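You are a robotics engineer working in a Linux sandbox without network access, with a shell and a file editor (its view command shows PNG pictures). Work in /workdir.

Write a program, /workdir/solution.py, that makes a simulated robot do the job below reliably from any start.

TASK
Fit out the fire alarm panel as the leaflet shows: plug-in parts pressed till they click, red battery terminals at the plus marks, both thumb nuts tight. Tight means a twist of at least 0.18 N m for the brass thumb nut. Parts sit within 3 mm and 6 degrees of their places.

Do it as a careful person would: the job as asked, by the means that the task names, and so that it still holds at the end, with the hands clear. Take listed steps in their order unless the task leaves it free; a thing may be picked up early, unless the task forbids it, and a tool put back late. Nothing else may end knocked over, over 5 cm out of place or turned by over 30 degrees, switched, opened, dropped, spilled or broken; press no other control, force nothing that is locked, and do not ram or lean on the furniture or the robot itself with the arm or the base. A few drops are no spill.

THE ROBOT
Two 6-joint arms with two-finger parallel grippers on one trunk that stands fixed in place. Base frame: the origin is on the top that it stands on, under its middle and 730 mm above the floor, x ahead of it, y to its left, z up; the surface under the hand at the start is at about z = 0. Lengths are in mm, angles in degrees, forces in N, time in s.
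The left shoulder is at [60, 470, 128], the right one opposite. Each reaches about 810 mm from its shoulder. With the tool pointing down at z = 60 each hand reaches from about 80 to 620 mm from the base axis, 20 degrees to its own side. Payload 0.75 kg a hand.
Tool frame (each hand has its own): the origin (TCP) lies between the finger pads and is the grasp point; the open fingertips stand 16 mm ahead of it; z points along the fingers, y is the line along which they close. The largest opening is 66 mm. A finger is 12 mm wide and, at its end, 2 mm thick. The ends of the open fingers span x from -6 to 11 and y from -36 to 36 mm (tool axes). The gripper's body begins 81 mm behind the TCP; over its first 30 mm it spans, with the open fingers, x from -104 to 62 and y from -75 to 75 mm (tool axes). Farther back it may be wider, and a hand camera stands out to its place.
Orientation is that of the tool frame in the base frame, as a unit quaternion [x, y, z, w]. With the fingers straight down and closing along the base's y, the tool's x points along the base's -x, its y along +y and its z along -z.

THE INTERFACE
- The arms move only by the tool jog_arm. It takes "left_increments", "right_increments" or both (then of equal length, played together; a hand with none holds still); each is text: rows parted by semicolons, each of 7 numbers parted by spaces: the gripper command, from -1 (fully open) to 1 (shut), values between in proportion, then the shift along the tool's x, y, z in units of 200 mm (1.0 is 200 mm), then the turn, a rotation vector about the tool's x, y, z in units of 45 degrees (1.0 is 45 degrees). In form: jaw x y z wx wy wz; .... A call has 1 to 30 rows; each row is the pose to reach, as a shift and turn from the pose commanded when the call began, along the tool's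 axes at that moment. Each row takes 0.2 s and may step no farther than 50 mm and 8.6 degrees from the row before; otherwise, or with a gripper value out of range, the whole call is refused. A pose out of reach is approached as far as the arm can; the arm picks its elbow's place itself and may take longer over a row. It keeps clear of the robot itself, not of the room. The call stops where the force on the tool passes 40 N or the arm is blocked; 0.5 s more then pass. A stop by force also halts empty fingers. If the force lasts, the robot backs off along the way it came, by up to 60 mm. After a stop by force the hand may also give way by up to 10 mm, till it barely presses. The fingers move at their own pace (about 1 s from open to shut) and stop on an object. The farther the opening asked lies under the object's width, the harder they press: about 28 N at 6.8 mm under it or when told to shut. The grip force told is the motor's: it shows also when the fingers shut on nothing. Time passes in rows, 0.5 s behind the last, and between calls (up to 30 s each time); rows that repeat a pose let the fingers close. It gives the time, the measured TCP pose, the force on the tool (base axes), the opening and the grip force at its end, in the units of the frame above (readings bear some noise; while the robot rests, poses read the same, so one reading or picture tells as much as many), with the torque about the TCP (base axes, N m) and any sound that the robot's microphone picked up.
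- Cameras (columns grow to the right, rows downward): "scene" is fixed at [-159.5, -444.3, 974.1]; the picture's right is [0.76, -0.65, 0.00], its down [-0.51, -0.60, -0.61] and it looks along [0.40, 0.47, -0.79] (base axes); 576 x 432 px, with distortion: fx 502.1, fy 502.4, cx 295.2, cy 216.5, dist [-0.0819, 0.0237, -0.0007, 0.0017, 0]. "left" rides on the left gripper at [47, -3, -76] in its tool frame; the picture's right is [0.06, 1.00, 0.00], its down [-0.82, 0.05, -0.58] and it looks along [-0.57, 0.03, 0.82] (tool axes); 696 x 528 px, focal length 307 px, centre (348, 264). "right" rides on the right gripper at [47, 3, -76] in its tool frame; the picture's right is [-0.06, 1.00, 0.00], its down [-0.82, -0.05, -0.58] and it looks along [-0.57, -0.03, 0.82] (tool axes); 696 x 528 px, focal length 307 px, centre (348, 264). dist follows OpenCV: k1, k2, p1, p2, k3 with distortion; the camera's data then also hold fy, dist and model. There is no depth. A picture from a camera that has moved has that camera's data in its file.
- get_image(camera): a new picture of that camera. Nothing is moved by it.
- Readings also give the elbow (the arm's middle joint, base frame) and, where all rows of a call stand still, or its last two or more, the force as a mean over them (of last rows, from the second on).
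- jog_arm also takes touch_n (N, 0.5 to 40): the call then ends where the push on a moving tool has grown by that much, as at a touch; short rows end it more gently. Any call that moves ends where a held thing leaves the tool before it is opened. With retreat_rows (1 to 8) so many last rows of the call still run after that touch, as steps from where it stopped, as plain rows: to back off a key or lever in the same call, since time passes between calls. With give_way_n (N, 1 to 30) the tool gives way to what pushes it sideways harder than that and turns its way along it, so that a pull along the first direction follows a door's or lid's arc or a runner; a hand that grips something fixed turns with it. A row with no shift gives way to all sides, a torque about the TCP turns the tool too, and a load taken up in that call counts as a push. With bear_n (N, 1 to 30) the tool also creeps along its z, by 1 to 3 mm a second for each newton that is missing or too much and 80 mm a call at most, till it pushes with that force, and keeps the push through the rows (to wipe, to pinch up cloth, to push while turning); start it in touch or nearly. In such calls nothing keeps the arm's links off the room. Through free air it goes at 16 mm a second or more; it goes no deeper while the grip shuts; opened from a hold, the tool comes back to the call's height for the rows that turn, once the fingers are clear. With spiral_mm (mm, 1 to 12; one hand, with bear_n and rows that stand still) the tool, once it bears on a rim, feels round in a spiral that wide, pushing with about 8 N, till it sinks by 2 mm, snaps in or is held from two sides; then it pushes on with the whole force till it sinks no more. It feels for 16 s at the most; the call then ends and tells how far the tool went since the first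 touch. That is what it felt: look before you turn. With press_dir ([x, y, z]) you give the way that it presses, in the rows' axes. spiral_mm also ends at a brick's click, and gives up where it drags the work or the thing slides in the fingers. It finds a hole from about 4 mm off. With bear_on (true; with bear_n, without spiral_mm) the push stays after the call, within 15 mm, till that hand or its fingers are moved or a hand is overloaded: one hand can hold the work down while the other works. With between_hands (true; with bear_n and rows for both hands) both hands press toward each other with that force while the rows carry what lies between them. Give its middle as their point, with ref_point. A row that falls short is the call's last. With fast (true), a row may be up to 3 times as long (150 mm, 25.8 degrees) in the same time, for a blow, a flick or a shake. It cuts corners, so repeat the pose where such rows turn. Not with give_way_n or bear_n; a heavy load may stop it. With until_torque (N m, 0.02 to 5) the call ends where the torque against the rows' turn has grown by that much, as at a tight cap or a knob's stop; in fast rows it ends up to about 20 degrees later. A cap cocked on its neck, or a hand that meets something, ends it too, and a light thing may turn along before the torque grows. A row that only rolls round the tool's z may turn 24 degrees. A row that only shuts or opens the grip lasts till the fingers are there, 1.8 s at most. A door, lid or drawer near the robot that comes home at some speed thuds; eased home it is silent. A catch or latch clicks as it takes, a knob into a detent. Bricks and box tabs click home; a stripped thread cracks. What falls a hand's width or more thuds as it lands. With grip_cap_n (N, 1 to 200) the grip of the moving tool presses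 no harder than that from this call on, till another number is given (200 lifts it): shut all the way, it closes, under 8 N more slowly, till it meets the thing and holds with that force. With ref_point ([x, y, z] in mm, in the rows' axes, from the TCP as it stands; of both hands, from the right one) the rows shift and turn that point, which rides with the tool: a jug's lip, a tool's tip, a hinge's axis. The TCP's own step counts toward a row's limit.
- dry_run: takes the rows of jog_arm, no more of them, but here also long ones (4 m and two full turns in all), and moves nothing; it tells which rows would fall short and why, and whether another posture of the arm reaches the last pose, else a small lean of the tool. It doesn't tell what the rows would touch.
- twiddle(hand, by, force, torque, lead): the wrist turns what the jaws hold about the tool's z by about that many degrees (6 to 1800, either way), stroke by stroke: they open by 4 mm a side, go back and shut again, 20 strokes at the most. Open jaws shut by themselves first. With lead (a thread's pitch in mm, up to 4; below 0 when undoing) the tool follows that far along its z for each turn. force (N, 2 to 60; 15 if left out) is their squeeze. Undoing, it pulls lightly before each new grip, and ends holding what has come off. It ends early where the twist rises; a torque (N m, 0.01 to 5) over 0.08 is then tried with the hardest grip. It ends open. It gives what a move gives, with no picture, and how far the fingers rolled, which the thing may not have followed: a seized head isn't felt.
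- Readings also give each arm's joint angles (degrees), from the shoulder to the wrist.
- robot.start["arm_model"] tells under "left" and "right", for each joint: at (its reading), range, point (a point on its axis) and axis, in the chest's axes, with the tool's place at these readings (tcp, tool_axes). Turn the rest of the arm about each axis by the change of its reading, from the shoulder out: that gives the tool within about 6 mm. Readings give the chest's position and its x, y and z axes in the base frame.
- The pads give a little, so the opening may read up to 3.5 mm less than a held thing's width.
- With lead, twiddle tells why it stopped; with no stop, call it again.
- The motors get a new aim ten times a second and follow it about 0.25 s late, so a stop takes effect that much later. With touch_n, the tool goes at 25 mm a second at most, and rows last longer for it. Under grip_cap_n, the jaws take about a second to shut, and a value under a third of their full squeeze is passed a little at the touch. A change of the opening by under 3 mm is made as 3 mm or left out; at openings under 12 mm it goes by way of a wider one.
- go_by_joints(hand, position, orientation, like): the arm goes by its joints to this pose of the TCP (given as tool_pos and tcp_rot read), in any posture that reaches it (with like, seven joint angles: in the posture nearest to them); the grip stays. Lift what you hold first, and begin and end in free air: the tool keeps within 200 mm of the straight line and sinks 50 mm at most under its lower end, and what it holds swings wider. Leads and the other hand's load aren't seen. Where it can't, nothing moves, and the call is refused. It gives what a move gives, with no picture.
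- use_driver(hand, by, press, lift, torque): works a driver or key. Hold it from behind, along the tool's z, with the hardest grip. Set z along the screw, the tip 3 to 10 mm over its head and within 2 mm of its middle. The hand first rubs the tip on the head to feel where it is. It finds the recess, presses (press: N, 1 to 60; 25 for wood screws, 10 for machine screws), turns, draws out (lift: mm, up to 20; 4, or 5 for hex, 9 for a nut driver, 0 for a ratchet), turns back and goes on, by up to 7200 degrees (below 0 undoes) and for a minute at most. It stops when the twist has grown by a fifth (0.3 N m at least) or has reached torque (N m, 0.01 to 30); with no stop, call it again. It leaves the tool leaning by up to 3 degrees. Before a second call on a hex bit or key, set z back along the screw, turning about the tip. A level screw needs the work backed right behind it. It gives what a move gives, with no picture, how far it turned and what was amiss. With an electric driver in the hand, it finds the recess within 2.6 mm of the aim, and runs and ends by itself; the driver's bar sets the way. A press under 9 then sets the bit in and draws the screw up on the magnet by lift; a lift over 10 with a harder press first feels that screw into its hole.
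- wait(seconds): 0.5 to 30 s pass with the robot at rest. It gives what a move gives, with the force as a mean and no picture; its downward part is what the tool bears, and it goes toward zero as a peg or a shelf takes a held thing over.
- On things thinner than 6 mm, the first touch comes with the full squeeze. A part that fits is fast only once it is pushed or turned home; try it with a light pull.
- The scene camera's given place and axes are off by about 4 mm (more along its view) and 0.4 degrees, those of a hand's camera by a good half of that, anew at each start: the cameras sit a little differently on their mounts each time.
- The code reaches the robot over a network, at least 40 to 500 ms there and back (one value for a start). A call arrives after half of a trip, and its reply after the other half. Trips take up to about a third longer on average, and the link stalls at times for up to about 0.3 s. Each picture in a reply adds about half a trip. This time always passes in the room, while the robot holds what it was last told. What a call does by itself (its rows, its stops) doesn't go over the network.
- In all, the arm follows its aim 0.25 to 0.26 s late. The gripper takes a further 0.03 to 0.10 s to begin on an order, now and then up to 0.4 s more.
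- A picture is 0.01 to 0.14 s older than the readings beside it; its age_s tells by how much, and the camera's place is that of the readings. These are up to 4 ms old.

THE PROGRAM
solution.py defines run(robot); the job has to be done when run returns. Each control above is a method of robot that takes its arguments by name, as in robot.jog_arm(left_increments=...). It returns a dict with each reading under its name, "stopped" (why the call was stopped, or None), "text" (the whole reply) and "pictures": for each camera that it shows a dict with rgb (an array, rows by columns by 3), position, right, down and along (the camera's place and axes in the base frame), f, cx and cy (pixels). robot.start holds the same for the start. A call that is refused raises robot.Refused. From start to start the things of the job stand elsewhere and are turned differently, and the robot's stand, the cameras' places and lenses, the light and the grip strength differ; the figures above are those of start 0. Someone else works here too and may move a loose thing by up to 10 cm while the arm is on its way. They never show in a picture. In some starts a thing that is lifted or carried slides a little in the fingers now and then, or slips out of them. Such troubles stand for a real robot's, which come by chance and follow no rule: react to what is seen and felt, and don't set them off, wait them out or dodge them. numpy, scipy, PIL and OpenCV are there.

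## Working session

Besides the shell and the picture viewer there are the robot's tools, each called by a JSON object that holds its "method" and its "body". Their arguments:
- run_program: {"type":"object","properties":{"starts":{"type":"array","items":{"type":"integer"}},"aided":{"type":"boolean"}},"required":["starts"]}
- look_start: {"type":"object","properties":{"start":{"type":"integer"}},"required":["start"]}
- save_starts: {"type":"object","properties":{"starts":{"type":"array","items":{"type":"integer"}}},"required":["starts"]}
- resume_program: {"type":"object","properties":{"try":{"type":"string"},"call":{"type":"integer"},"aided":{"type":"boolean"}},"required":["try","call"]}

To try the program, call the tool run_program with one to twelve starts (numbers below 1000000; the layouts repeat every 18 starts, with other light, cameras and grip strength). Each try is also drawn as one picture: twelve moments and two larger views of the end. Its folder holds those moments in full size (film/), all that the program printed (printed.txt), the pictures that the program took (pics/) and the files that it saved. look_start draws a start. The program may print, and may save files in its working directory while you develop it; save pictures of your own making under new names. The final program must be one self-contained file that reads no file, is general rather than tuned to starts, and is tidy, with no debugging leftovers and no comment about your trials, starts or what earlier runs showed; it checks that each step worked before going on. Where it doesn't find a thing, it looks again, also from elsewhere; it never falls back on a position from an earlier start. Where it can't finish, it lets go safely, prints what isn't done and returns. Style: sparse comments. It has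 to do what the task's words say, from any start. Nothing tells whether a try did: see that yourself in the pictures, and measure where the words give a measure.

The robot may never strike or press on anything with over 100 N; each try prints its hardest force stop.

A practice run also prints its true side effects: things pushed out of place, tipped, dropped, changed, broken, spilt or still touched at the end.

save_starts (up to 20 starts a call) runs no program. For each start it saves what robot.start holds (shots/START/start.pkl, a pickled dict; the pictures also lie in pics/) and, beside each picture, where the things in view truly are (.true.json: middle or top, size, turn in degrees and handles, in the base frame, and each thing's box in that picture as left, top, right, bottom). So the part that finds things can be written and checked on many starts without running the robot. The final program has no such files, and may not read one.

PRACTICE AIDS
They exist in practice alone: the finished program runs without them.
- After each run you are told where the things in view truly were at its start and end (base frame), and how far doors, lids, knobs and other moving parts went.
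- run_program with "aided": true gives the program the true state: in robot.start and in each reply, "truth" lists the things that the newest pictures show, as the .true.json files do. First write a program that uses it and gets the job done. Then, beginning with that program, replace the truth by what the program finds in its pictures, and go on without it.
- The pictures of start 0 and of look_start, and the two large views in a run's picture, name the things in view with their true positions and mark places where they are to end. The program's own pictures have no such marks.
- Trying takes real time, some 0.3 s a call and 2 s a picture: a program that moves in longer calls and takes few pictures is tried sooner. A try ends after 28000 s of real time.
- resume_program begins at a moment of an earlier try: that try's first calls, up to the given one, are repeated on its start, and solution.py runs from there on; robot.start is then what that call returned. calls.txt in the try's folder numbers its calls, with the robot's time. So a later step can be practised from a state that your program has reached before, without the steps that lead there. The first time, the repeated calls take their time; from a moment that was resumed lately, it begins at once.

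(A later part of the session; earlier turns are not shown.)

```bash
cd /workdir; cat src/30_arm.py
```

```text
# ---------------------------------------------------------------- the arms

UPPER_ARM, ELBOW_CRANK, FOREARM, HAND, REACH = 305.85, 11.23, 300.0, 199.7, 603.0
JOINT_LOW = np.array([-120, -95, 19, -100, 12, -171.0])
JOINT_HIGH = np.array([120, 67, 153, 100, 123, 171.0])
STIFFNESS = np.array([2.0, 5.2, 4.2, 1.0, 2.2, 0.5])  # N m per degree
HEAVY = np.array([False, True, True, False, False, False])
NO_FORCE = np.zeros(3)


def gravity_load(q):
    """Roughly how hard gravity turns each joint."""
    forearm = turn('y', q[1] + q[2])
    wrist = forearm @ turn('z', q[3])
    moment = np.cross((wrist @ turn('y', q[4]))[:3, 2], [0, 0, -1])
    elbow = forearm[0, 2] + 0.15 * moment[1]
    shoulder = elbow + 1.3 * np.sin(np.radians(q[1] + ELBOW_CRANK))
    return np.array([0, shoulder, elbow, moment @ forearm[:3, 2], moment @ wrist[:3, 1], 0])


def slopes(function, q):
    """The twist of a pose for a degree at each joint."""
    T = function(q)
    return np.array([offset(function(q + step), T) for step in np.eye(6) * 0.01]).T * 100


class Arm:
    """One arm. Joint vectors are as read; `errors` (offsets, flex, camera mount) turn them into true poses.

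    The joints stick: `slack` tells for each, from -1 to 1, to which side of its play it was last driven.
    """

    def __init__(self, robot, side):
        self.robot, self.side, self.sign = robot, side, -1 if side == 'left' else 1
        model = robot.start['arm_model'][side]
        self.shoulder = np.round(robot.start['chest position']) + model['point'][1]
        self.errors, self.base = np.zeros(16), np.eye(4)
        self.slack, self.opening, self.clicked = np.zeros(6), 66.0, False
        self.read(robot.start)
        self.anchor()
        picture = robot.start['pictures'][side]
        axes = Rotation.from_matrix(np.array([picture['right'], picture['down'], picture['along']]).T).as_matrix()
        camera = pose(axes, picture['position'])
        self.stated_mount = inv(self.forward(self.q)) @ camera
        self.tint = View(picture, camera, self.stated_mount, self.gap).table_tint()

    def read(self, reply):
        side, weights = self.side, 1 / np.r_[[0.15] * 3, [0.035] * 3]
        DBG['time'] = reply['time_s']; DBG['calls'] += 1  # DBG
        stated = pose(Rotation.from_quat(reply[side + '_tcp_rot']).as_matrix(), reply[side + '_tool_pos'])
        angles = np.delete(reply[side + '_joint angles'], 2)
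        J, miss = slopes(self.forward, angles) * weights[:, None], offset(stated, self.forward(angles)) * weights
        self.q = angles + np.linalg.solve(J.T @ J + np.eye(6) / 0.03 ** 2, J.T @ miss)
        self.gap, self.force = reply[side + '_finger_gap'], self.base[:3, :3] @ reply[side + '_contact_force']
        self.text, self.stopped = reply['text'], reply['stopped']
        self.clicked |= 'snap' in self.text
        if 'heard' in self.text or 'short' in self.text: log('   TEXT', [l for l in self.text.split('\n') if 'heard' in l or 'short' in l])  # DBG
        return reply

    def elbow(self, q):
        return shift(*self.shoulder) @ turn('z', self.sign * q[0]) @ turn('y', q[1] + ELBOW_CRANK) @ shift(z=UPPER_ARM)

    def forward(self, q):
        wrist = self.elbow(q) @ turn('y', q[2] - ELBOW_CRANK) @ shift(z=FOREARM) @ turn('z', self.sign * q[3])
        return wrist @ turn('y', q[4]) @ turn('z', self.sign * q[5]) @ shift(z=HAND)

    def inverse(self, T):
        w = T[:3, 3] - HAND * T[:3, 2] - self.shoulder
        reach = np.clip(size(w), 10, UPPER_ARM + FOREARM - 1e-6)
        bend = np.degrees(np.arccos((reach ** 2 - UPPER_ARM ** 2 - FOREARM ** 2) / (2 * UPPER_ARM * FOREARM)))
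        lift = np.degrees(np.arctan2(size(w[:2]), w[2])
                          - np.arccos((reach ** 2 + UPPER_ARM ** 2 - FOREARM ** 2) / (2 * reach * UPPER_ARM)))
        M = (turn('z', heading(w)) @ turn('y', lift + bend)).T[:3, :3] @ T[:3, :3]
        return np.array([self.sign * heading(w), lift - ELBOW_CRANK, bend + ELBOW_CRANK, self.sign * heading(M[:, 2]),
                         np.degrees(np.arccos(np.clip(M[2, 2], -1, 1))), self.sign * heading([-M[2, 0], M[2, 1]])])

    @staticmethod
    def bend(q, errors):
        return errors[:6] + np.r_[0, errors[6:10], 0] * gravity_load(q)

    def tool(self, q=None):
        q = self.q if q is None else q
        return self.base @ self.forward(q + self.bend(q, self.errors))

    def mount(self):
        return nudge(self.stated_mount, self.errors[10:])

    def aim(self, T):
        q = self.inverse(inv(self.base) @ T)
        return q - self.bend(q - self.errors[:6], self.errors)

    def reachable(self, T):
        """The pose, leaning just so far that the wrist is within reach."""
        ray = T[:3, 3] - carry(self.base, self.shoulder)
        allowed = np.arccos(np.clip((size(ray) ** 2 + HAND ** 2 - REACH ** 2) / (2 * size(ray) * HAND), -1, 1))
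        excess = np.degrees(np.arccos(np.clip(unit(ray) @ T[:3, 2], -1, 1)) - allowed)
        return nudge(T, np.r_[0, 0, 0, excess * unit(np.cross(T[:3, 2], ray))]) if excess > 0 else T

    def margin(self, T):
        """Degrees left to the nearest joint limit at this pose."""
        q = self.aim(T)
        return float(min((q - JOINT_LOW).min(), (JOINT_HIGH - q).min()))

    def rest_pose(self):
        return self.base @ pointing((260, -self.sign * 440, 210))

    def viewing(self, target, distance, yaw, lean, row=200):
        """The tool pose that shows the target in the middle of that row of the picture."""
        T = pointing((0, 0, 0), yaw, lean)
        camera = T @ self.mount()
        return shift(*(target - carry(camera, distance * unit(np.array([0, (row - 264) / 307, 1]))))) @ T

    def look(self):
        reply = self.robot.get_image(camera=self.side)
        picture = reply['pictures'][self.side]
        DBG['calls'] += 1; DBG['keys'] = list(reply)  # DBG
        view = View(picture, self.tool() @ self.mount(), self.mount(), self.gap)
        view.arm, view.q = self, self.q
        view.balance(self.tint)
        view.index = len(DBG['pics']); DBG['pics'].append(dict(pic={k: v for k, v in picture.items() if k != 'rgb'}, side=self.side, q=self.q, gap=self.gap, camera=view.camera, mount=view.mount, base=self.base, tint=self.tint, truth=reply.get('truth'), time=DBG['time'], call=DBG['calls']))  # DBG
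        return view

    def command(self, q, slack):
        """The pose to ask for so that the joints, which sag and stick, come to rest at q."""
        load = gravity_load(q)[1]
        sag = np.array([0, 0.65 * load - 0.5, 0, 0, 0, 0])
        friction = np.array([0.14, 0.4 + 0.13 * abs(load), 0.4, 0.17, 0.2, 0.2])
        return self.forward(q - sag + friction * slack)

    def give(self, q, force):
        """How far the joints yield when the fingertips push with that force."""
        return np.degrees(slopes(lambda q: self.tool(q) @ shift(*TIP), q)[:3].T / 1000) @ force / STIFFNESS

    def fine(self, q, point=shift(*TIP)):
        """Joint steps that take a point a millimetre along x and y, sparing the heavy joints, and straight down."""
        J, side = slopes(lambda q: self.tool(q) @ point, q), np.zeros((6, 3))
        side[[0, 4, 5]] = np.linalg.inv(J[np.ix_([0, 1, 5], [0, 4, 5])])
        down = -J[2] / STIFFNESS * HEAVY
        down -= side @ (J @ down)[[0, 1, 5]]
        return side[:, :2], down / -(J[2] @ down)

    def anchor(self):
        """Takes the present pose, which has to be in free air, as the outcome of the standing command."""
        self.aimed, self.ordered = self.q, self.command(self.q, self.slack)

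    def jog(self, rows, **options):
        jaw = np.clip(1 - self.opening / 33, -1, 1)
        text = '; '.join(' '.join('%.5f' % v for v in (jaw, *row[:3] / 200, *row[3:] / 45)) for row in rows)
        self.ordered = self.ordered @ nudge(np.eye(4), rows[-1])
        self.read(self.robot.jog_arm(**{self.side + '_increments': text}, **options))
        if self.stopped or 'now the measured one' in self.text:
            self.aimed, self.ordered = self.q, self.forward(self.q)
        if self.stopped:
            log('   stopped:', self.stopped)  # DBG
            raise Trouble('the %s arm was %s' % (self.side, self.stopped))

    def steer(self, steps):
        """Goes through joint vectors, each with its slack and with a further turn that makes the joints push."""
        poses = [self.ordered]
        for q, slack, push in steps:
            start = poses[-1]
            change = offset(self.command(q + push, slack), start)
            count = int(max(size(change[:3]) / 48, size(change[3:]) / 8.3)) + 1
            poses += [nudge(start, change * k / count) for k in range(1, count + 1)]
        self.aimed, self.slack, _ = steps[-1]
        while len(poses) > 1:
            rows = [offset(inv(poses[0]) @ T, np.eye(4)) for T in poses[1:31]]
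            rows = list(itertools.takewhile(lambda row: size(row[3:]) < 170, rows))
            self.ordered = poses[0]
            self.jog(rows)
            poses = [self.ordered] + poses[len(rows) + 1:]

    def between(self, start, goal, step):
        change = offset(self.forward(goal), self.forward(start))
        count = int(max(size(change[:3]) / step, size(change[3:]) / 6.5, np.abs(goal - start).max() / 6.5)) + 1
        return [start + (goal - start) * k / count for k in range(1, count + 1)]

    def traced(self, path):
        """Steps through these joint vectors, with the slack that each move takes up."""
        steps = [(self.aimed, self.slack, 0)]
        for q in path:
            steps.append((q, np.clip(steps[-1][1] + (q - steps[-1][0]) / 0.08, -1, 1), 0))
        return steps[1:]

    def follow(self, stations, step=30.0):
        """Moves through joint vectors in free air."""
        legs = zip([self.aimed, *stations], stations)
        self.steer(self.traced([q for a, b in legs for q in self.between(a, b, step)]))
        self.anchor()

    def straight(self, *goals, step=12.0):
        path = []
        for start, goal in zip([self.tool(self.aimed), *goals], goals):
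            change = offset(goal, start)
            count = int(max(size(change[:3]) / step, size(change[3:]) / 6)) + 1
            path += [self.aim(self.reachable(nudge(start, change * k / count))) for k in range(1, count + 1)]
        return path

    def slide(self, *goals, step=12.0):
        """Moves the tool in straight lines through these poses."""
        self.follow(self.straight(*goals, step=step))

    def settle(self, goal, within, tries=3, by=()):
        """Comes down to the pose, each time from the same side of the joints' play; returns what is left over."""
        q = self.aim(self.reachable(goal))
        down = self.fine(q)[1]
        above = q - 3 * down - np.where(down < 0, -0.17, 0.17)
        lead = self.straight(*by, self.tool(above))[:-1]
        for _ in range(tries):
            self.follow([*lead, above, above, q])
            miss, lead = offset(self.tool(q) @ shift(*TIP), self.tool() @ shift(*TIP)), []
            log('      settle', miss)  # DBG
            if size(miss * [1, 1, 0.5, 0.5, 0.5, 1]) < within:
                break
        return miss

    def set_jaws(self, opening, **options):
        self.opening = opening
        self.jog([np.zeros(6)], **options)


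class Calibration:
    """Finds where the panel stands and the arms' errors from the hand cameras' views of panel and fingers."""

    ARM_SPREAD = np.r_[2, 1.5, 1.5, 4, 2, 2, [0.4] * 4, 2.5, 2.5, 4, [0.3] * 3]
    SPREAD = np.r_[60, 60, 2.5, 10, ARM_SPREAD, ARM_SPREAD]
    NOISE = np.r_[[0.45] * 3, [0.1] * 3]

    def __init__(self, arms):
        self.arms, self.sightings, self.mounts = arms, [], {}
        self.start_at(np.zeros(3), 0)

    def start_at(self, place, yaw):
        self.guess = np.r_[place[:2], 0, yaw, np.zeros(32)]
        self.values, self.covariance = self.guess.copy(), np.diag(self.SPREAD ** 2)
        self.publish()

    def columns(self, arm):
        return np.r_[0:4, np.arange(16) + 4 + 16 * self.arms.index(arm)]

    @staticmethod
    def base(values):
        return inv(shift(*values[:3]) @ turn('z', values[3]))

    def publish(self):
        for arm in self.arms:
            arm.base, arm.errors = self.base(self.values), self.values[self.columns(arm)[4:]]

    def camera(self, arm, q, own):
        return self.base(own) @ arm.forward(q + arm.bend(q, own[4:])) @ nudge(arm.stated_mount, own[14:])

    def linearised(self, arm, q):
        own = self.values[self.columns(arm)]
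        camera, J = self.camera(arm, q, own), np.zeros((6, len(self.values)))
        for column, step in zip(self.columns(arm), np.eye(len(own)) * 0.01):
            J[:, column] = offset(self.camera(arm, q, own + step), camera) / 0.01
        return camera, J

    @staticmethod
    def lever(camera):
        """Turns a twist about the camera into the same motion about the work frame's origin."""
        L = np.eye(6)
        L[:3, 3:] = np.radians(np.cross(camera[:3, 3], np.eye(3)).T)
        return L

    def spread(self, view):
        """The covariance of the panel's apparent pose in this view."""
        camera, J = self.linearised(view.arm, view.q)
        L = self.lever(camera)
        return L @ (J @ self.covariance @ J.T + np.diag(self.NOISE ** 2)) @ L.T

    def add_panel(self, view, fit):
        camera = inv(fit.pose) @ view.camera
        L = self.lever(view.camera)
        noise = np.linalg.inv(L.T @ fit.information @ L + 1e-4 * np.eye(6)) + np.diag(self.NOISE ** 2)
        self.sightings.append([view.arm, view.q, camera, np.linalg.inv(noise), None])
        self.solve()

    def add_fingers(self, arm, place):
        self.mounts[arm] = place - arm.stated_mount[:3, 3]
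        self.solve()

    def solve(self):
        for _ in range(2):
            H = np.diag(self.SPREAD ** -2.0)
            wish = H @ self.guess
            for arm, place in self.mounts.items():
                columns, weight = self.columns(arm)[14:17], np.array([0.5, 0.3, 0.5]) ** -2
                H[columns, columns] += weight
                wish[columns] += weight * place
            for sighting in self.sightings:
                arm, q, seen, weight, linear = sighting
                if linear is None or np.abs(linear[0] - self.values).max() > 0.5:
                    camera, J = self.linearised(arm, q)
                    linear = sighting[4] = self.values, J, offset(seen, camera) + J @ self.values
                H += linear[1].T @ weight @ linear[1]
                wish += linear[1].T @ weight @ linear[2]
            self.covariance = np.linalg.inv(H)
            self.values = self.covariance @ wish
        self.publish()
```

```bash
cd /workdir; cat src/70_job.py dev/main_lab.py
```

```text
# ---------------------------------------------------------------- the job

class Job(Bench):
    def __init__(self, robot):
        super().__init__(robot)
        self.world, self.failed, self.lost = None, [], None

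    def travel(self, arm, goal, opening=None, load=None):
        """Moves through free air; the other arm gets out of the way first."""
        other = self.arms[1 - self.arms.index(arm)]
        if size(offset(other.tool(), other.rest_pose())[:3]) > 25:
            self.travel(other, other.rest_pose(), 66)
        box = load and Thing(load.kind, inv(arm.tool()) @ load.pose).box()
        path = Sweep(arm, self.world.space(arm, load), max(arm.gap, opening or 0), box, 5).way(goal)
        arm.opening = arm.opening if opening is None else opening
        arm.follow(path)

    def survey(self, done, near=None):
        """Looks the table over, most thoroughly near that place, till done() holds."""
        (x0, y0), (x1, y1) = WORK_AREA
        cells = np.array(list(itertools.product(np.arange(x0 + 70, x1 - 40, 35.0), np.arange(y0 + 25, y1 - 25, 35.0), [10.0])))
        cells = cells[Space(self.world.fixed).clearance(cells) > 8]
        wish = np.ones(len(cells)) if near is None else 0.1 + 10 * np.exp(-((cells - near) ** 2).sum(1) / 110 ** 2)
        while self.unread and not done():
            self.world.take_in(self.unread[0])
            wish[self.covers(self.unread.pop(0), cells)] *= 0.15
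        stands = []
        for arm in self.arms if not done() else ():
            sweep, view = Sweep(arm, self.world.space(arm), 66, extra=10), self.blanks[arm]
            for x, y, yaw in itertools.product((170, 290, 410, 500), range(-100, 521, 120), range(-135, 181, 45)):
                T = arm.base @ pointing((x, -arm.sign * y, 170), yaw, -15)
                if arm.margin(T) > 3 and sweep.room(arm.aim(T)) > 1.3:
                    view.camera = T @ view.mount
                    stands.append((arm, T, self.covers(view, cells)))
        for _ in range(24):
            if done():
                break
            gains = [wish[seen].sum() / (1 + size(arm.aim(T) - arm.q) / 400) for arm, T, seen in stands]
            arm, T, seen = stands.pop(int(np.argmax(gains)))
            log('survey', arm.side, T[:3, 3], '%.1f' % max(gains), [k.name for k in self.world.missing()])  # DBG
            self.travel(arm, T, 66)
            self.world.take_in(arm.look())
            wish[seen] *= 0.15

    def covers(self, view, cells):
        around = cells[:, None] + np.c_[circle(0, 0, 44, 4), np.zeros(4)]
        close = np.linalg.norm(cells - view.eye, axis=1) < 360
        return close & view.shows(around).all(1) & view.sees(cells, self.world.backdrop)

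    def take(self, thing, plan):
        arm, world, before = plan.arm, self.world, thing.pose
        self.travel(arm, before @ plan.grip @ shift(z=-BACK_OFF), plan.opening)
        view = arm.look()
        seen = locate(view, thing.kind, [before], 10, world.solids(thing))
        log('   hover', view.index, np.array(DBG['last'][:4]), seen and offset(seen.pose, before))  # DBG
        if not seen:
            world.things.remove(thing)
            self.lost = thing.centre
        world.take_in(view)
        if not seen or size(seen.centre - carry(before, thing.kind.centre)) > 10:
            raise Trouble('the %s is not where it was' % thing.kind.name)
        self.failed.append((arm, before @ plan.grip))
        goal = seen.pose @ plan.grip
        miss = arm.settle(goal, 1.3, 2, by=[goal @ shift(z=-16)])
        log('   at grip', miss, arm.force)  # DBG
        if size(miss[:3]) > 4:
            raise Trouble('the hand does not get to the %s' % thing.kind.name)
        arm.set_jaws(0)
        log('   gap', arm.gap, plan.width)  # DBG
        if not -5 < arm.gap - plan.width < 3:
            self.let_go(arm, plan.opening)
            raise Trouble('the %s was not gripped well' % thing.kind.name)
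        self.failed.pop()
        self.held = self.gripped(inv(arm.tool()) @ seen.pose, plan)
        arm.slide(shift(z=LIFT) @ arm.tool())

    @staticmethod
    def gripped(before, plan):
        """The fingers centre a part and square it up; the rest stays as it was."""
        change = offset(before @ plan.grip, np.eye(4)) * [1, 0, 1, 0, 1, 0]
        return nudge(np.eye(4), change) @ inv(plan.grip)

    def let_go(self, arm, opening):
        arm.set_jaws(opening)
        arm.slide(arm.tool(arm.aimed) @ shift(z=-BACK_OFF))

    def bring(self, thing, plan, height):
        thing.pose = plan.arm.tool() @ self.held
        self.travel(plan.arm, shift(z=height) @ plan.goal @ inv(self.held), load=thing)

    def see_grip(self, view, thing, plan):
        """Measures how the part sits between the fingers."""
        if view.gap < plan.width - 5:
            raise Trouble('the %s has left the fingers' % thing.kind.name)
        held, share = in_fingers(view, thing.kind, self.held)
        log('   in hand', view.index, '%.2f' % share, offset(held, self.held), '%.2f' % DBG['held'][0])  # DBG
        DBG['pics'][view.index].update(held=(KINDS.index(thing.kind), held), guess=self.held)  # DBG
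        if share > 0.6:
            self.held = held

    def put_down(self, thing, plan):
        arm = plan.arm
        self.bring(thing, plan, LIFT)
        self.see_grip(arm.look(), thing, plan)
        above = shift(z=4) @ plan.goal @ inv(self.held)
        arm.settle(above, 2, 2)
        self.sink(arm, 4.6)
        log('   put', offset(arm.tool() @ self.held, plan.goal), arm.force)  # DBG
        self.ease(arm)
        self.let_go(arm, plan.opening)
        thing.lay(plan.goal)

    @staticmethod
    def sink(arm, depth):
        down = arm.fine(arm.aimed)[1]
        arm.steer([(arm.aimed + z * down, arm.slack, 0) for z in np.linspace(0, depth, int(depth / 1.6) + 2)[1:]])

    @staticmethod
    def ease(arm):
        """Stops pushing."""
        arm.steer([(arm.q, np.zeros(6), 0)])

    def line_up(self, thing, plan):
        """Where the place is for this arm, by a picture that shows the held part over it."""
        view = plan.arm.look()
        self.see_grip(view, thing, plan)
        view.free &= ~view.covered(Thing(thing.kind, view.tool @ self.held).solids(), 4)
        model = Model(self.world.panel + [s for other in self.world.things if other.fitted for s in other.solids()])
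        fit = self.sight_panel(view, model)
        return fit.pose @ plan.goal if fit else plan.goal

    def recover(self, thing, plan, before):
        """Frees the hand after a mishap; a part that it still holds goes back to where it was."""
        arm = plan.arm
        if arm.opening == 0 and arm.gap > plan.width - 5:
            self.ease(arm)
            arm.slide(shift(z=LIFT) @ arm.tool())
            return self.put_down(thing, plan._replace(goal=before))
        if arm.opening == 0:
            self.world.things.remove(thing)
            self.lost = arm.tool()[:3, 3] * [1, 1, 0]
            log('LOST', thing.kind.name, arm.tool()[:3, 3], arm.force)  # DBG
        arm.slide(arm.tool() @ shift(z=-BACK_OFF))
        arm.opening = plan.opening

    def fit(self, kind, seat):
        for _ in range(10):
            if not self.world.loose(kind) or self.lost is not None:
                self.survey(lambda: kind not in self.world.missing(), self.lost)
                self.lost = None
            if not self.world.loose(kind):
                raise Trouble('the %s was not found' % kind.name)
            thing = min(self.world.loose(kind), key=lambda thing: size(thing.centre - seat[:3, 3]) - 500 * (thing.up == UPRIGHT))
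            plan, before = Planner(self.world, thing, kind.alike(seat), self.failed).plan(), thing.pose
            log('PLAN', kind.name, plan.arm.side, 'cost %.1f' % plan.cost, plan.width, plan.opening, thing.centre, thing.up, '->', plan.goal[:3, 3], plan.final, plan.arm.aim(thing.pose @ plan.grip).round(), plan.arm.aim(plan.goal @ plan.grip).round())  # DBG
            try:
                self.take(thing, plan)
                if plan.final:
                    self.install(thing, plan)
                    thing.pose, thing.fitted = plan.goal, True
                    return
                self.put_down(thing, plan)
            except Trouble as trouble:
                log('TROUBLE', trouble)  # DBG
                self.recover(thing, plan, before)
        raise Trouble('the %s could not be fitted' % kind.name)

    def begin(self):
        views = self.calibrate()
        self.unread, self.blanks = views, {view.arm: copy.copy(view) for view in views}
        self.world = World(self.arms, find_leaflet(views))
        self.survey(lambda: not self.world.missing())
        self.unread = []


class Lab(Job):
    def shape(self,kind):
        if kind is COVER: return np.array([40,17.]),5.5,-1
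        if kind is BATTERY: return np.array([48.5,12.]),11.2,1
        if kind is BAR: return np.array([1.,1]),STUD_TOP-FLOOR_TOP-BATTERY_TOP,1
        if kind is NUT: return np.array([1.,1]),STUD_TOP-FLOOR_TOP-BATTERY_TOP-BAR_THICKNESS,1
        return (np.array([4.9,4.9]) if kind.round else (kind.extent[:2]-3)/2),5.5,1
    def tilted(self,kind,seat,u,dip,inset,err=np.zeros(2)):
        half,guide,sg=self.shape(kind); c=np.r_[u*half,0]; a=np.degrees(dip/(2*half-inset))*u
        return seat@shift(*(err-sg*inset*u),guide+2.5)@shift(*c)@turn('y',a[0])@turn('x',-a[1])@shift(*-c)@inv(self.held)
    def where(self,arm,kind,seat,u=np.zeros(2)):
        half,guide,sg=self.shape(kind); c=shift(*np.r_[u*half,0])
        return offset(inv(seat@shift(z=guide)@c)@arm.tool()@self.held@c,np.eye(4))
    def corners(self,thing,plan,seat,dip):
        sw=Sweep(plan.arm,self.world.space(plan.arm,thing),plan.width); out=[]
        for u in np.array([[1.,1],[1,-1],[-1,1],[-1,-1]]):
            T=self.tilted(thing.kind,seat,u,dip,1.2)
            if plan.arm.margin(T)>0 and sw.room(plan.arm.aim(T))>1: out.append(u)
        return out
    def trial(self,thing,plan,seat,mode,u=np.zeros(2),dip=1.0,inset=1.2,force=2,err=np.zeros(2)):
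        arm,kind=plan.arm,thing.kind; half,guide,sg=self.shape(kind); R=seat[:3,:3].T; t0=DBG['time']; W=[]; F=[]
        def note(): W.append(self.where(arm,kind,seat,u)); F.append(R@arm.force)
        start=self.tilted(kind,seat,u,dip,inset,err)
        miss=arm.settle(start,0.45,3); note()
        q=arm.aim(arm.reachable(start)); side,down=arm.fine(q,self.held@shift(*(u*half))); s0=arm.slack
        if mode=='straight':
            arm.steer([(q+z*down,s0,0) for z in (1.2,2.4,3.4,4.4,5.4,6.2)]); note()
        elif mode=='spiral':
            arm.steer([(q+z*down,s0,0) for z in (1.,2)]); note()
            arm.jog([np.zeros(6)]*3,bear_n=5,spiral_mm=2,press_dir=[float(v) for v in -arm.tool()[2,:3]]); note()
            log('SPIRAL',arm.text.split('chest axes')[0].split('\n')[:3],[l for l in arm.text.split('\n') if ':' not in l[:22]])
            arm.slack=np.zeros(6); arm.anchor()
        else:
            way=seat[:2,:2]@u*sg; slide=side@way*(inset+0.35+0.6); push=arm.give(q,np.r_[force*way,0])*~HEAVY
            if mode=='touch':
                arm.steer([(q+z*down,s0,0) for z in (1.2,2.4,2.5+dip,3.2+dip)]); note(); z=2.5-W[-1][2]; sh=0
            else:
                z=2.5+0.7*dip; arm.steer([(q+k*z*down,s0,0) for k in (0.4,0.75,1)]); note(); sh=s0*0.5
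            s1=np.where(HEAVY,sh,np.sign(slide))
            arm.steer([(q+z*down,np.where(HEAVY,sh,s0),0)]+[(q+z*down+t*slide,s1,t*t*push) for t in (0.33,0.67,1)]); note()
            arm.steer([(q+d*down+slide,np.where(HEAVY,s0,s1),push) for d in (z+1,5.4,6.2)]); note()
        ok=W[-1][2]<-2.3; inward=unit((R@(carry(arm.base,arm.shoulder)-seat[:3,3]))[:2])
        log('TRIAL',kind.name,mode,'OK' if ok else 'FAIL','u',u,'in %.1f'%(u@inward),'dip',dip,'inset',inset,'f',force,'err',err,'|',*[x for w,f in zip(W,F) for x in (w[:3],f.round(),'|')],W[-1][3:],'%.0fs'%(DBG['time']-t0),'SNAP'*arm.clicked)
        DBG.setdefault('L',[]).append(dict(kind=kind.name,mode=mode,u=u,inward=inward,dip=dip,inset=inset,force=force,err=err,W=W,F=F,ok=ok,miss=miss,q=q,t=DBG['time']-t0))
        return ok
    def pull(self,arm,mm=7):
        q=arm.q; down=arm.fine(q)[1]
        arm.steer([(q,np.zeros(6),0)]+[(q-z*down,-np.sign(down),0) for z in (mm/3,2*mm/3,mm)]); arm.anchor()
    def level(self,arm,seat,force,height):
        part=arm.tool()@self.held
        goal=pose(seat[:3,:3],[*part[:2,3],seat[2,3]+height])@inv(self.held)
        arm.aimed=arm.q; path=[arm.aim(arm.reachable(nudge(arm.tool(),offset(goal,arm.tool())*k))) for k in (0.25,0.5,0.75,1)]
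        arm.steer([(q,s,arm.give(q,np.array([0,0,-force]))) for q,s,_ in arm.traced(path)])
        return path[-1]
    def press(self,arm,kind,seat,stages):
        q=self.level(arm,seat,4,1.0); log('LEVEL',self.where(arm,kind,seat),arm.force,'SNAP'*arm.clicked); f0=4
        for f in stages:
            if arm.clicked: break
            arm.steer([(q,np.zeros(6),arm.give(q,np.array([0,0,-g]))) for g in np.linspace(f0,f,3)[1:]]); f0=f
            log('PRESS',kind.name,f,self.where(arm,kind,seat),arm.force,'SNAP'*arm.clicked)
        arm.steer([(q,np.zeros(6),arm.give(q,np.array([0,0,-g]))) for g in (f0/2,0)]); log('RELAX',self.where(arm,kind,seat),arm.force)
    def install(self,thing,plan):
        arm,kind,rng=plan.arm,thing.kind,self.rng; arm.clicked=False; guide=self.shape(kind)[1]
        high=(SOCKET_DEPTH+28 if kind is COVER else guide)+13
        self.bring(thing,plan,high); seat=self.line_up(thing,plan)
        def again():
            arm.slide(shift(z=high)@seat@inv(self.held)); return self.line_up(thing,plan)
        if kind is COVER: arm.settle(shift(z=33)@seat@inv(self.held),1,2); self.line_up(thing,plan)
        if kind in (BAR,NUT):
            for e in [np.zeros(2),*circle(0,0,2.0,6)]:
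                ok=self.trial(thing,plan,seat,'straight',err=e)
                if ok or kind is NUT: break
                self.pull(arm)
            if kind is BAR:
                if not ok: ok=self.trial(thing,plan,seat,'spiral')
                if not ok: raise Trouble('bar not on')
                self.sink(arm,15); log('BAR',self.where(arm,kind,seat),arm.force); self.ease(arm)
            else:
                arm.look(); self.ease(arm)
                for k in range(6):
                    t0=DBG['time']; r=self.robot.twiddle(hand=arm.side,by=(360,1800)[k>0],force=15,torque=0.25,lead=1.0); arm.read(r)
                    log('TWIDDLE',k,'%.0fs'%(DBG['time']-t0),self.where(arm,kind,seat),arm.force,arm.gap,arm.q[5],r['stopped'],[l for l in r['text'].split('\n') if not l.startswith(('left_','right_','chest','time'))],[x for x in r if not x.startswith(('left_','right_','chest','time'))])
                    arm.look()
                    if r['stopped'] or 'tight' in r['text'] or 'rose' in r['text']: break
                arm.slack=np.zeros(6); arm.anchor()
        else:
            modes=['straight','touch','free','touch','straight','touch','free'] if kind.foot else ['straight','touch','straight']
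            for k,mode in enumerate(modes+[('spiral' if rng.random()<0.6 and kind.foot else 'touch')]+['touch']*4):
                dip=rng.choice([0.9,1.3])*(1 if kind.foot else 1.3); us=self.corners(thing,plan,seat,dip) if mode in('touch','free') else []
                if not us and mode!='spiral': mode='straight'
                u=us[rng.integers(len(us))] if us else np.zeros(2)
                ok=self.trial(thing,plan,seat,mode,u,dip,rng.choice([1.0,1.5]),rng.choice([1,2.5]),rng.uniform(-.6,.6,2)*(k in(3,4,6,7)))
                if arm.clicked or ok and k>=len(modes): break
                if ok and k<2:
                    v=arm.look(); h=self.held; s2=self.line_up(thing,plan); log('INSIDE',self.where(arm,kind,s2,u),self.where(arm,kind,s2)); self.held=h
                self.pull(arm)
                if not ok and k%2 or k==len(modes)-1: seat=again()
            if not ok: raise Trouble('did not go in')
            if kind is BATTERY:
                self.level(arm,seat,2,5); self.level(arm,seat,3,0); log('BATT',self.where(arm,kind,seat),arm.force); self.ease(arm)
            else: self.press(arm,kind,seat,(8,12,16,20,24,28,32,36) if kind.foot else (8,14,20))
        self.let_go(arm,plan.width+(6 if kind.foot else 10))
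        view=arm.look(); fit=self.sight_panel(view,self.panel); s=(fit.pose if fit else np.eye(4))@plan.goal
        seen=locate(view,kind,[s],4,self.world.solids(thing),(1,1,3,3,3,3),False)
        log('SEATED',kind.name,view.index,np.array(DBG['last'][:4]),offset(DBG['last'][5],s),'SNAP'*arm.clicked)

def run(robot):
    DBG['file']=open('log.txt','w')
    try:
        import traceback
        job=Lab(robot); tag=int(abs(robot.start['left_tool_pos'][0])*10); job.rng=np.random.default_rng(tag)
        which=LABS[min(LABS,key=lambda k:abs(k-tag))]
        job.begin(); log('keys',DBG['keys'])
        for kind,seat in [SEATS[i] for i in which]:
            if DBG['time']>(1100 if which[0]==14 else 850): break
            try: job.fit(kind,seat)
            except Trouble as t:
                log('GAVE UP',t)
                if any(a.opening==0 and a.gap>5 for a in job.arms): break
    except Exception: log(traceback.format_exc())
    finally:
        DBG.pop('file').close(); DBG['file']=None; DBG.pop('last',None); pickle.dump(DBG,open('dbg.pkl','wb'))
TAGS=[3749,2760,3038,3472,3435,3328,3633,2925,2712,3515,3139,3478,3762,4054,3594,3135,3302,3114]
TAIL=list(range(14,20))
LABS={TAGS[k]:v for k,v in {0:[4,5,0,8,10,11],1:[0,1,4,5,10],2:[4,5,6,7,8,9],3:[7,8,10,11,12],4:[8,9,10,11,0],5:[10,11,12,13,4],7:[12,13,3,6,7],8:[5,2,7,9,13],9:TAIL,10:TAIL,11:TAIL,12:TAIL}.items()}
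```

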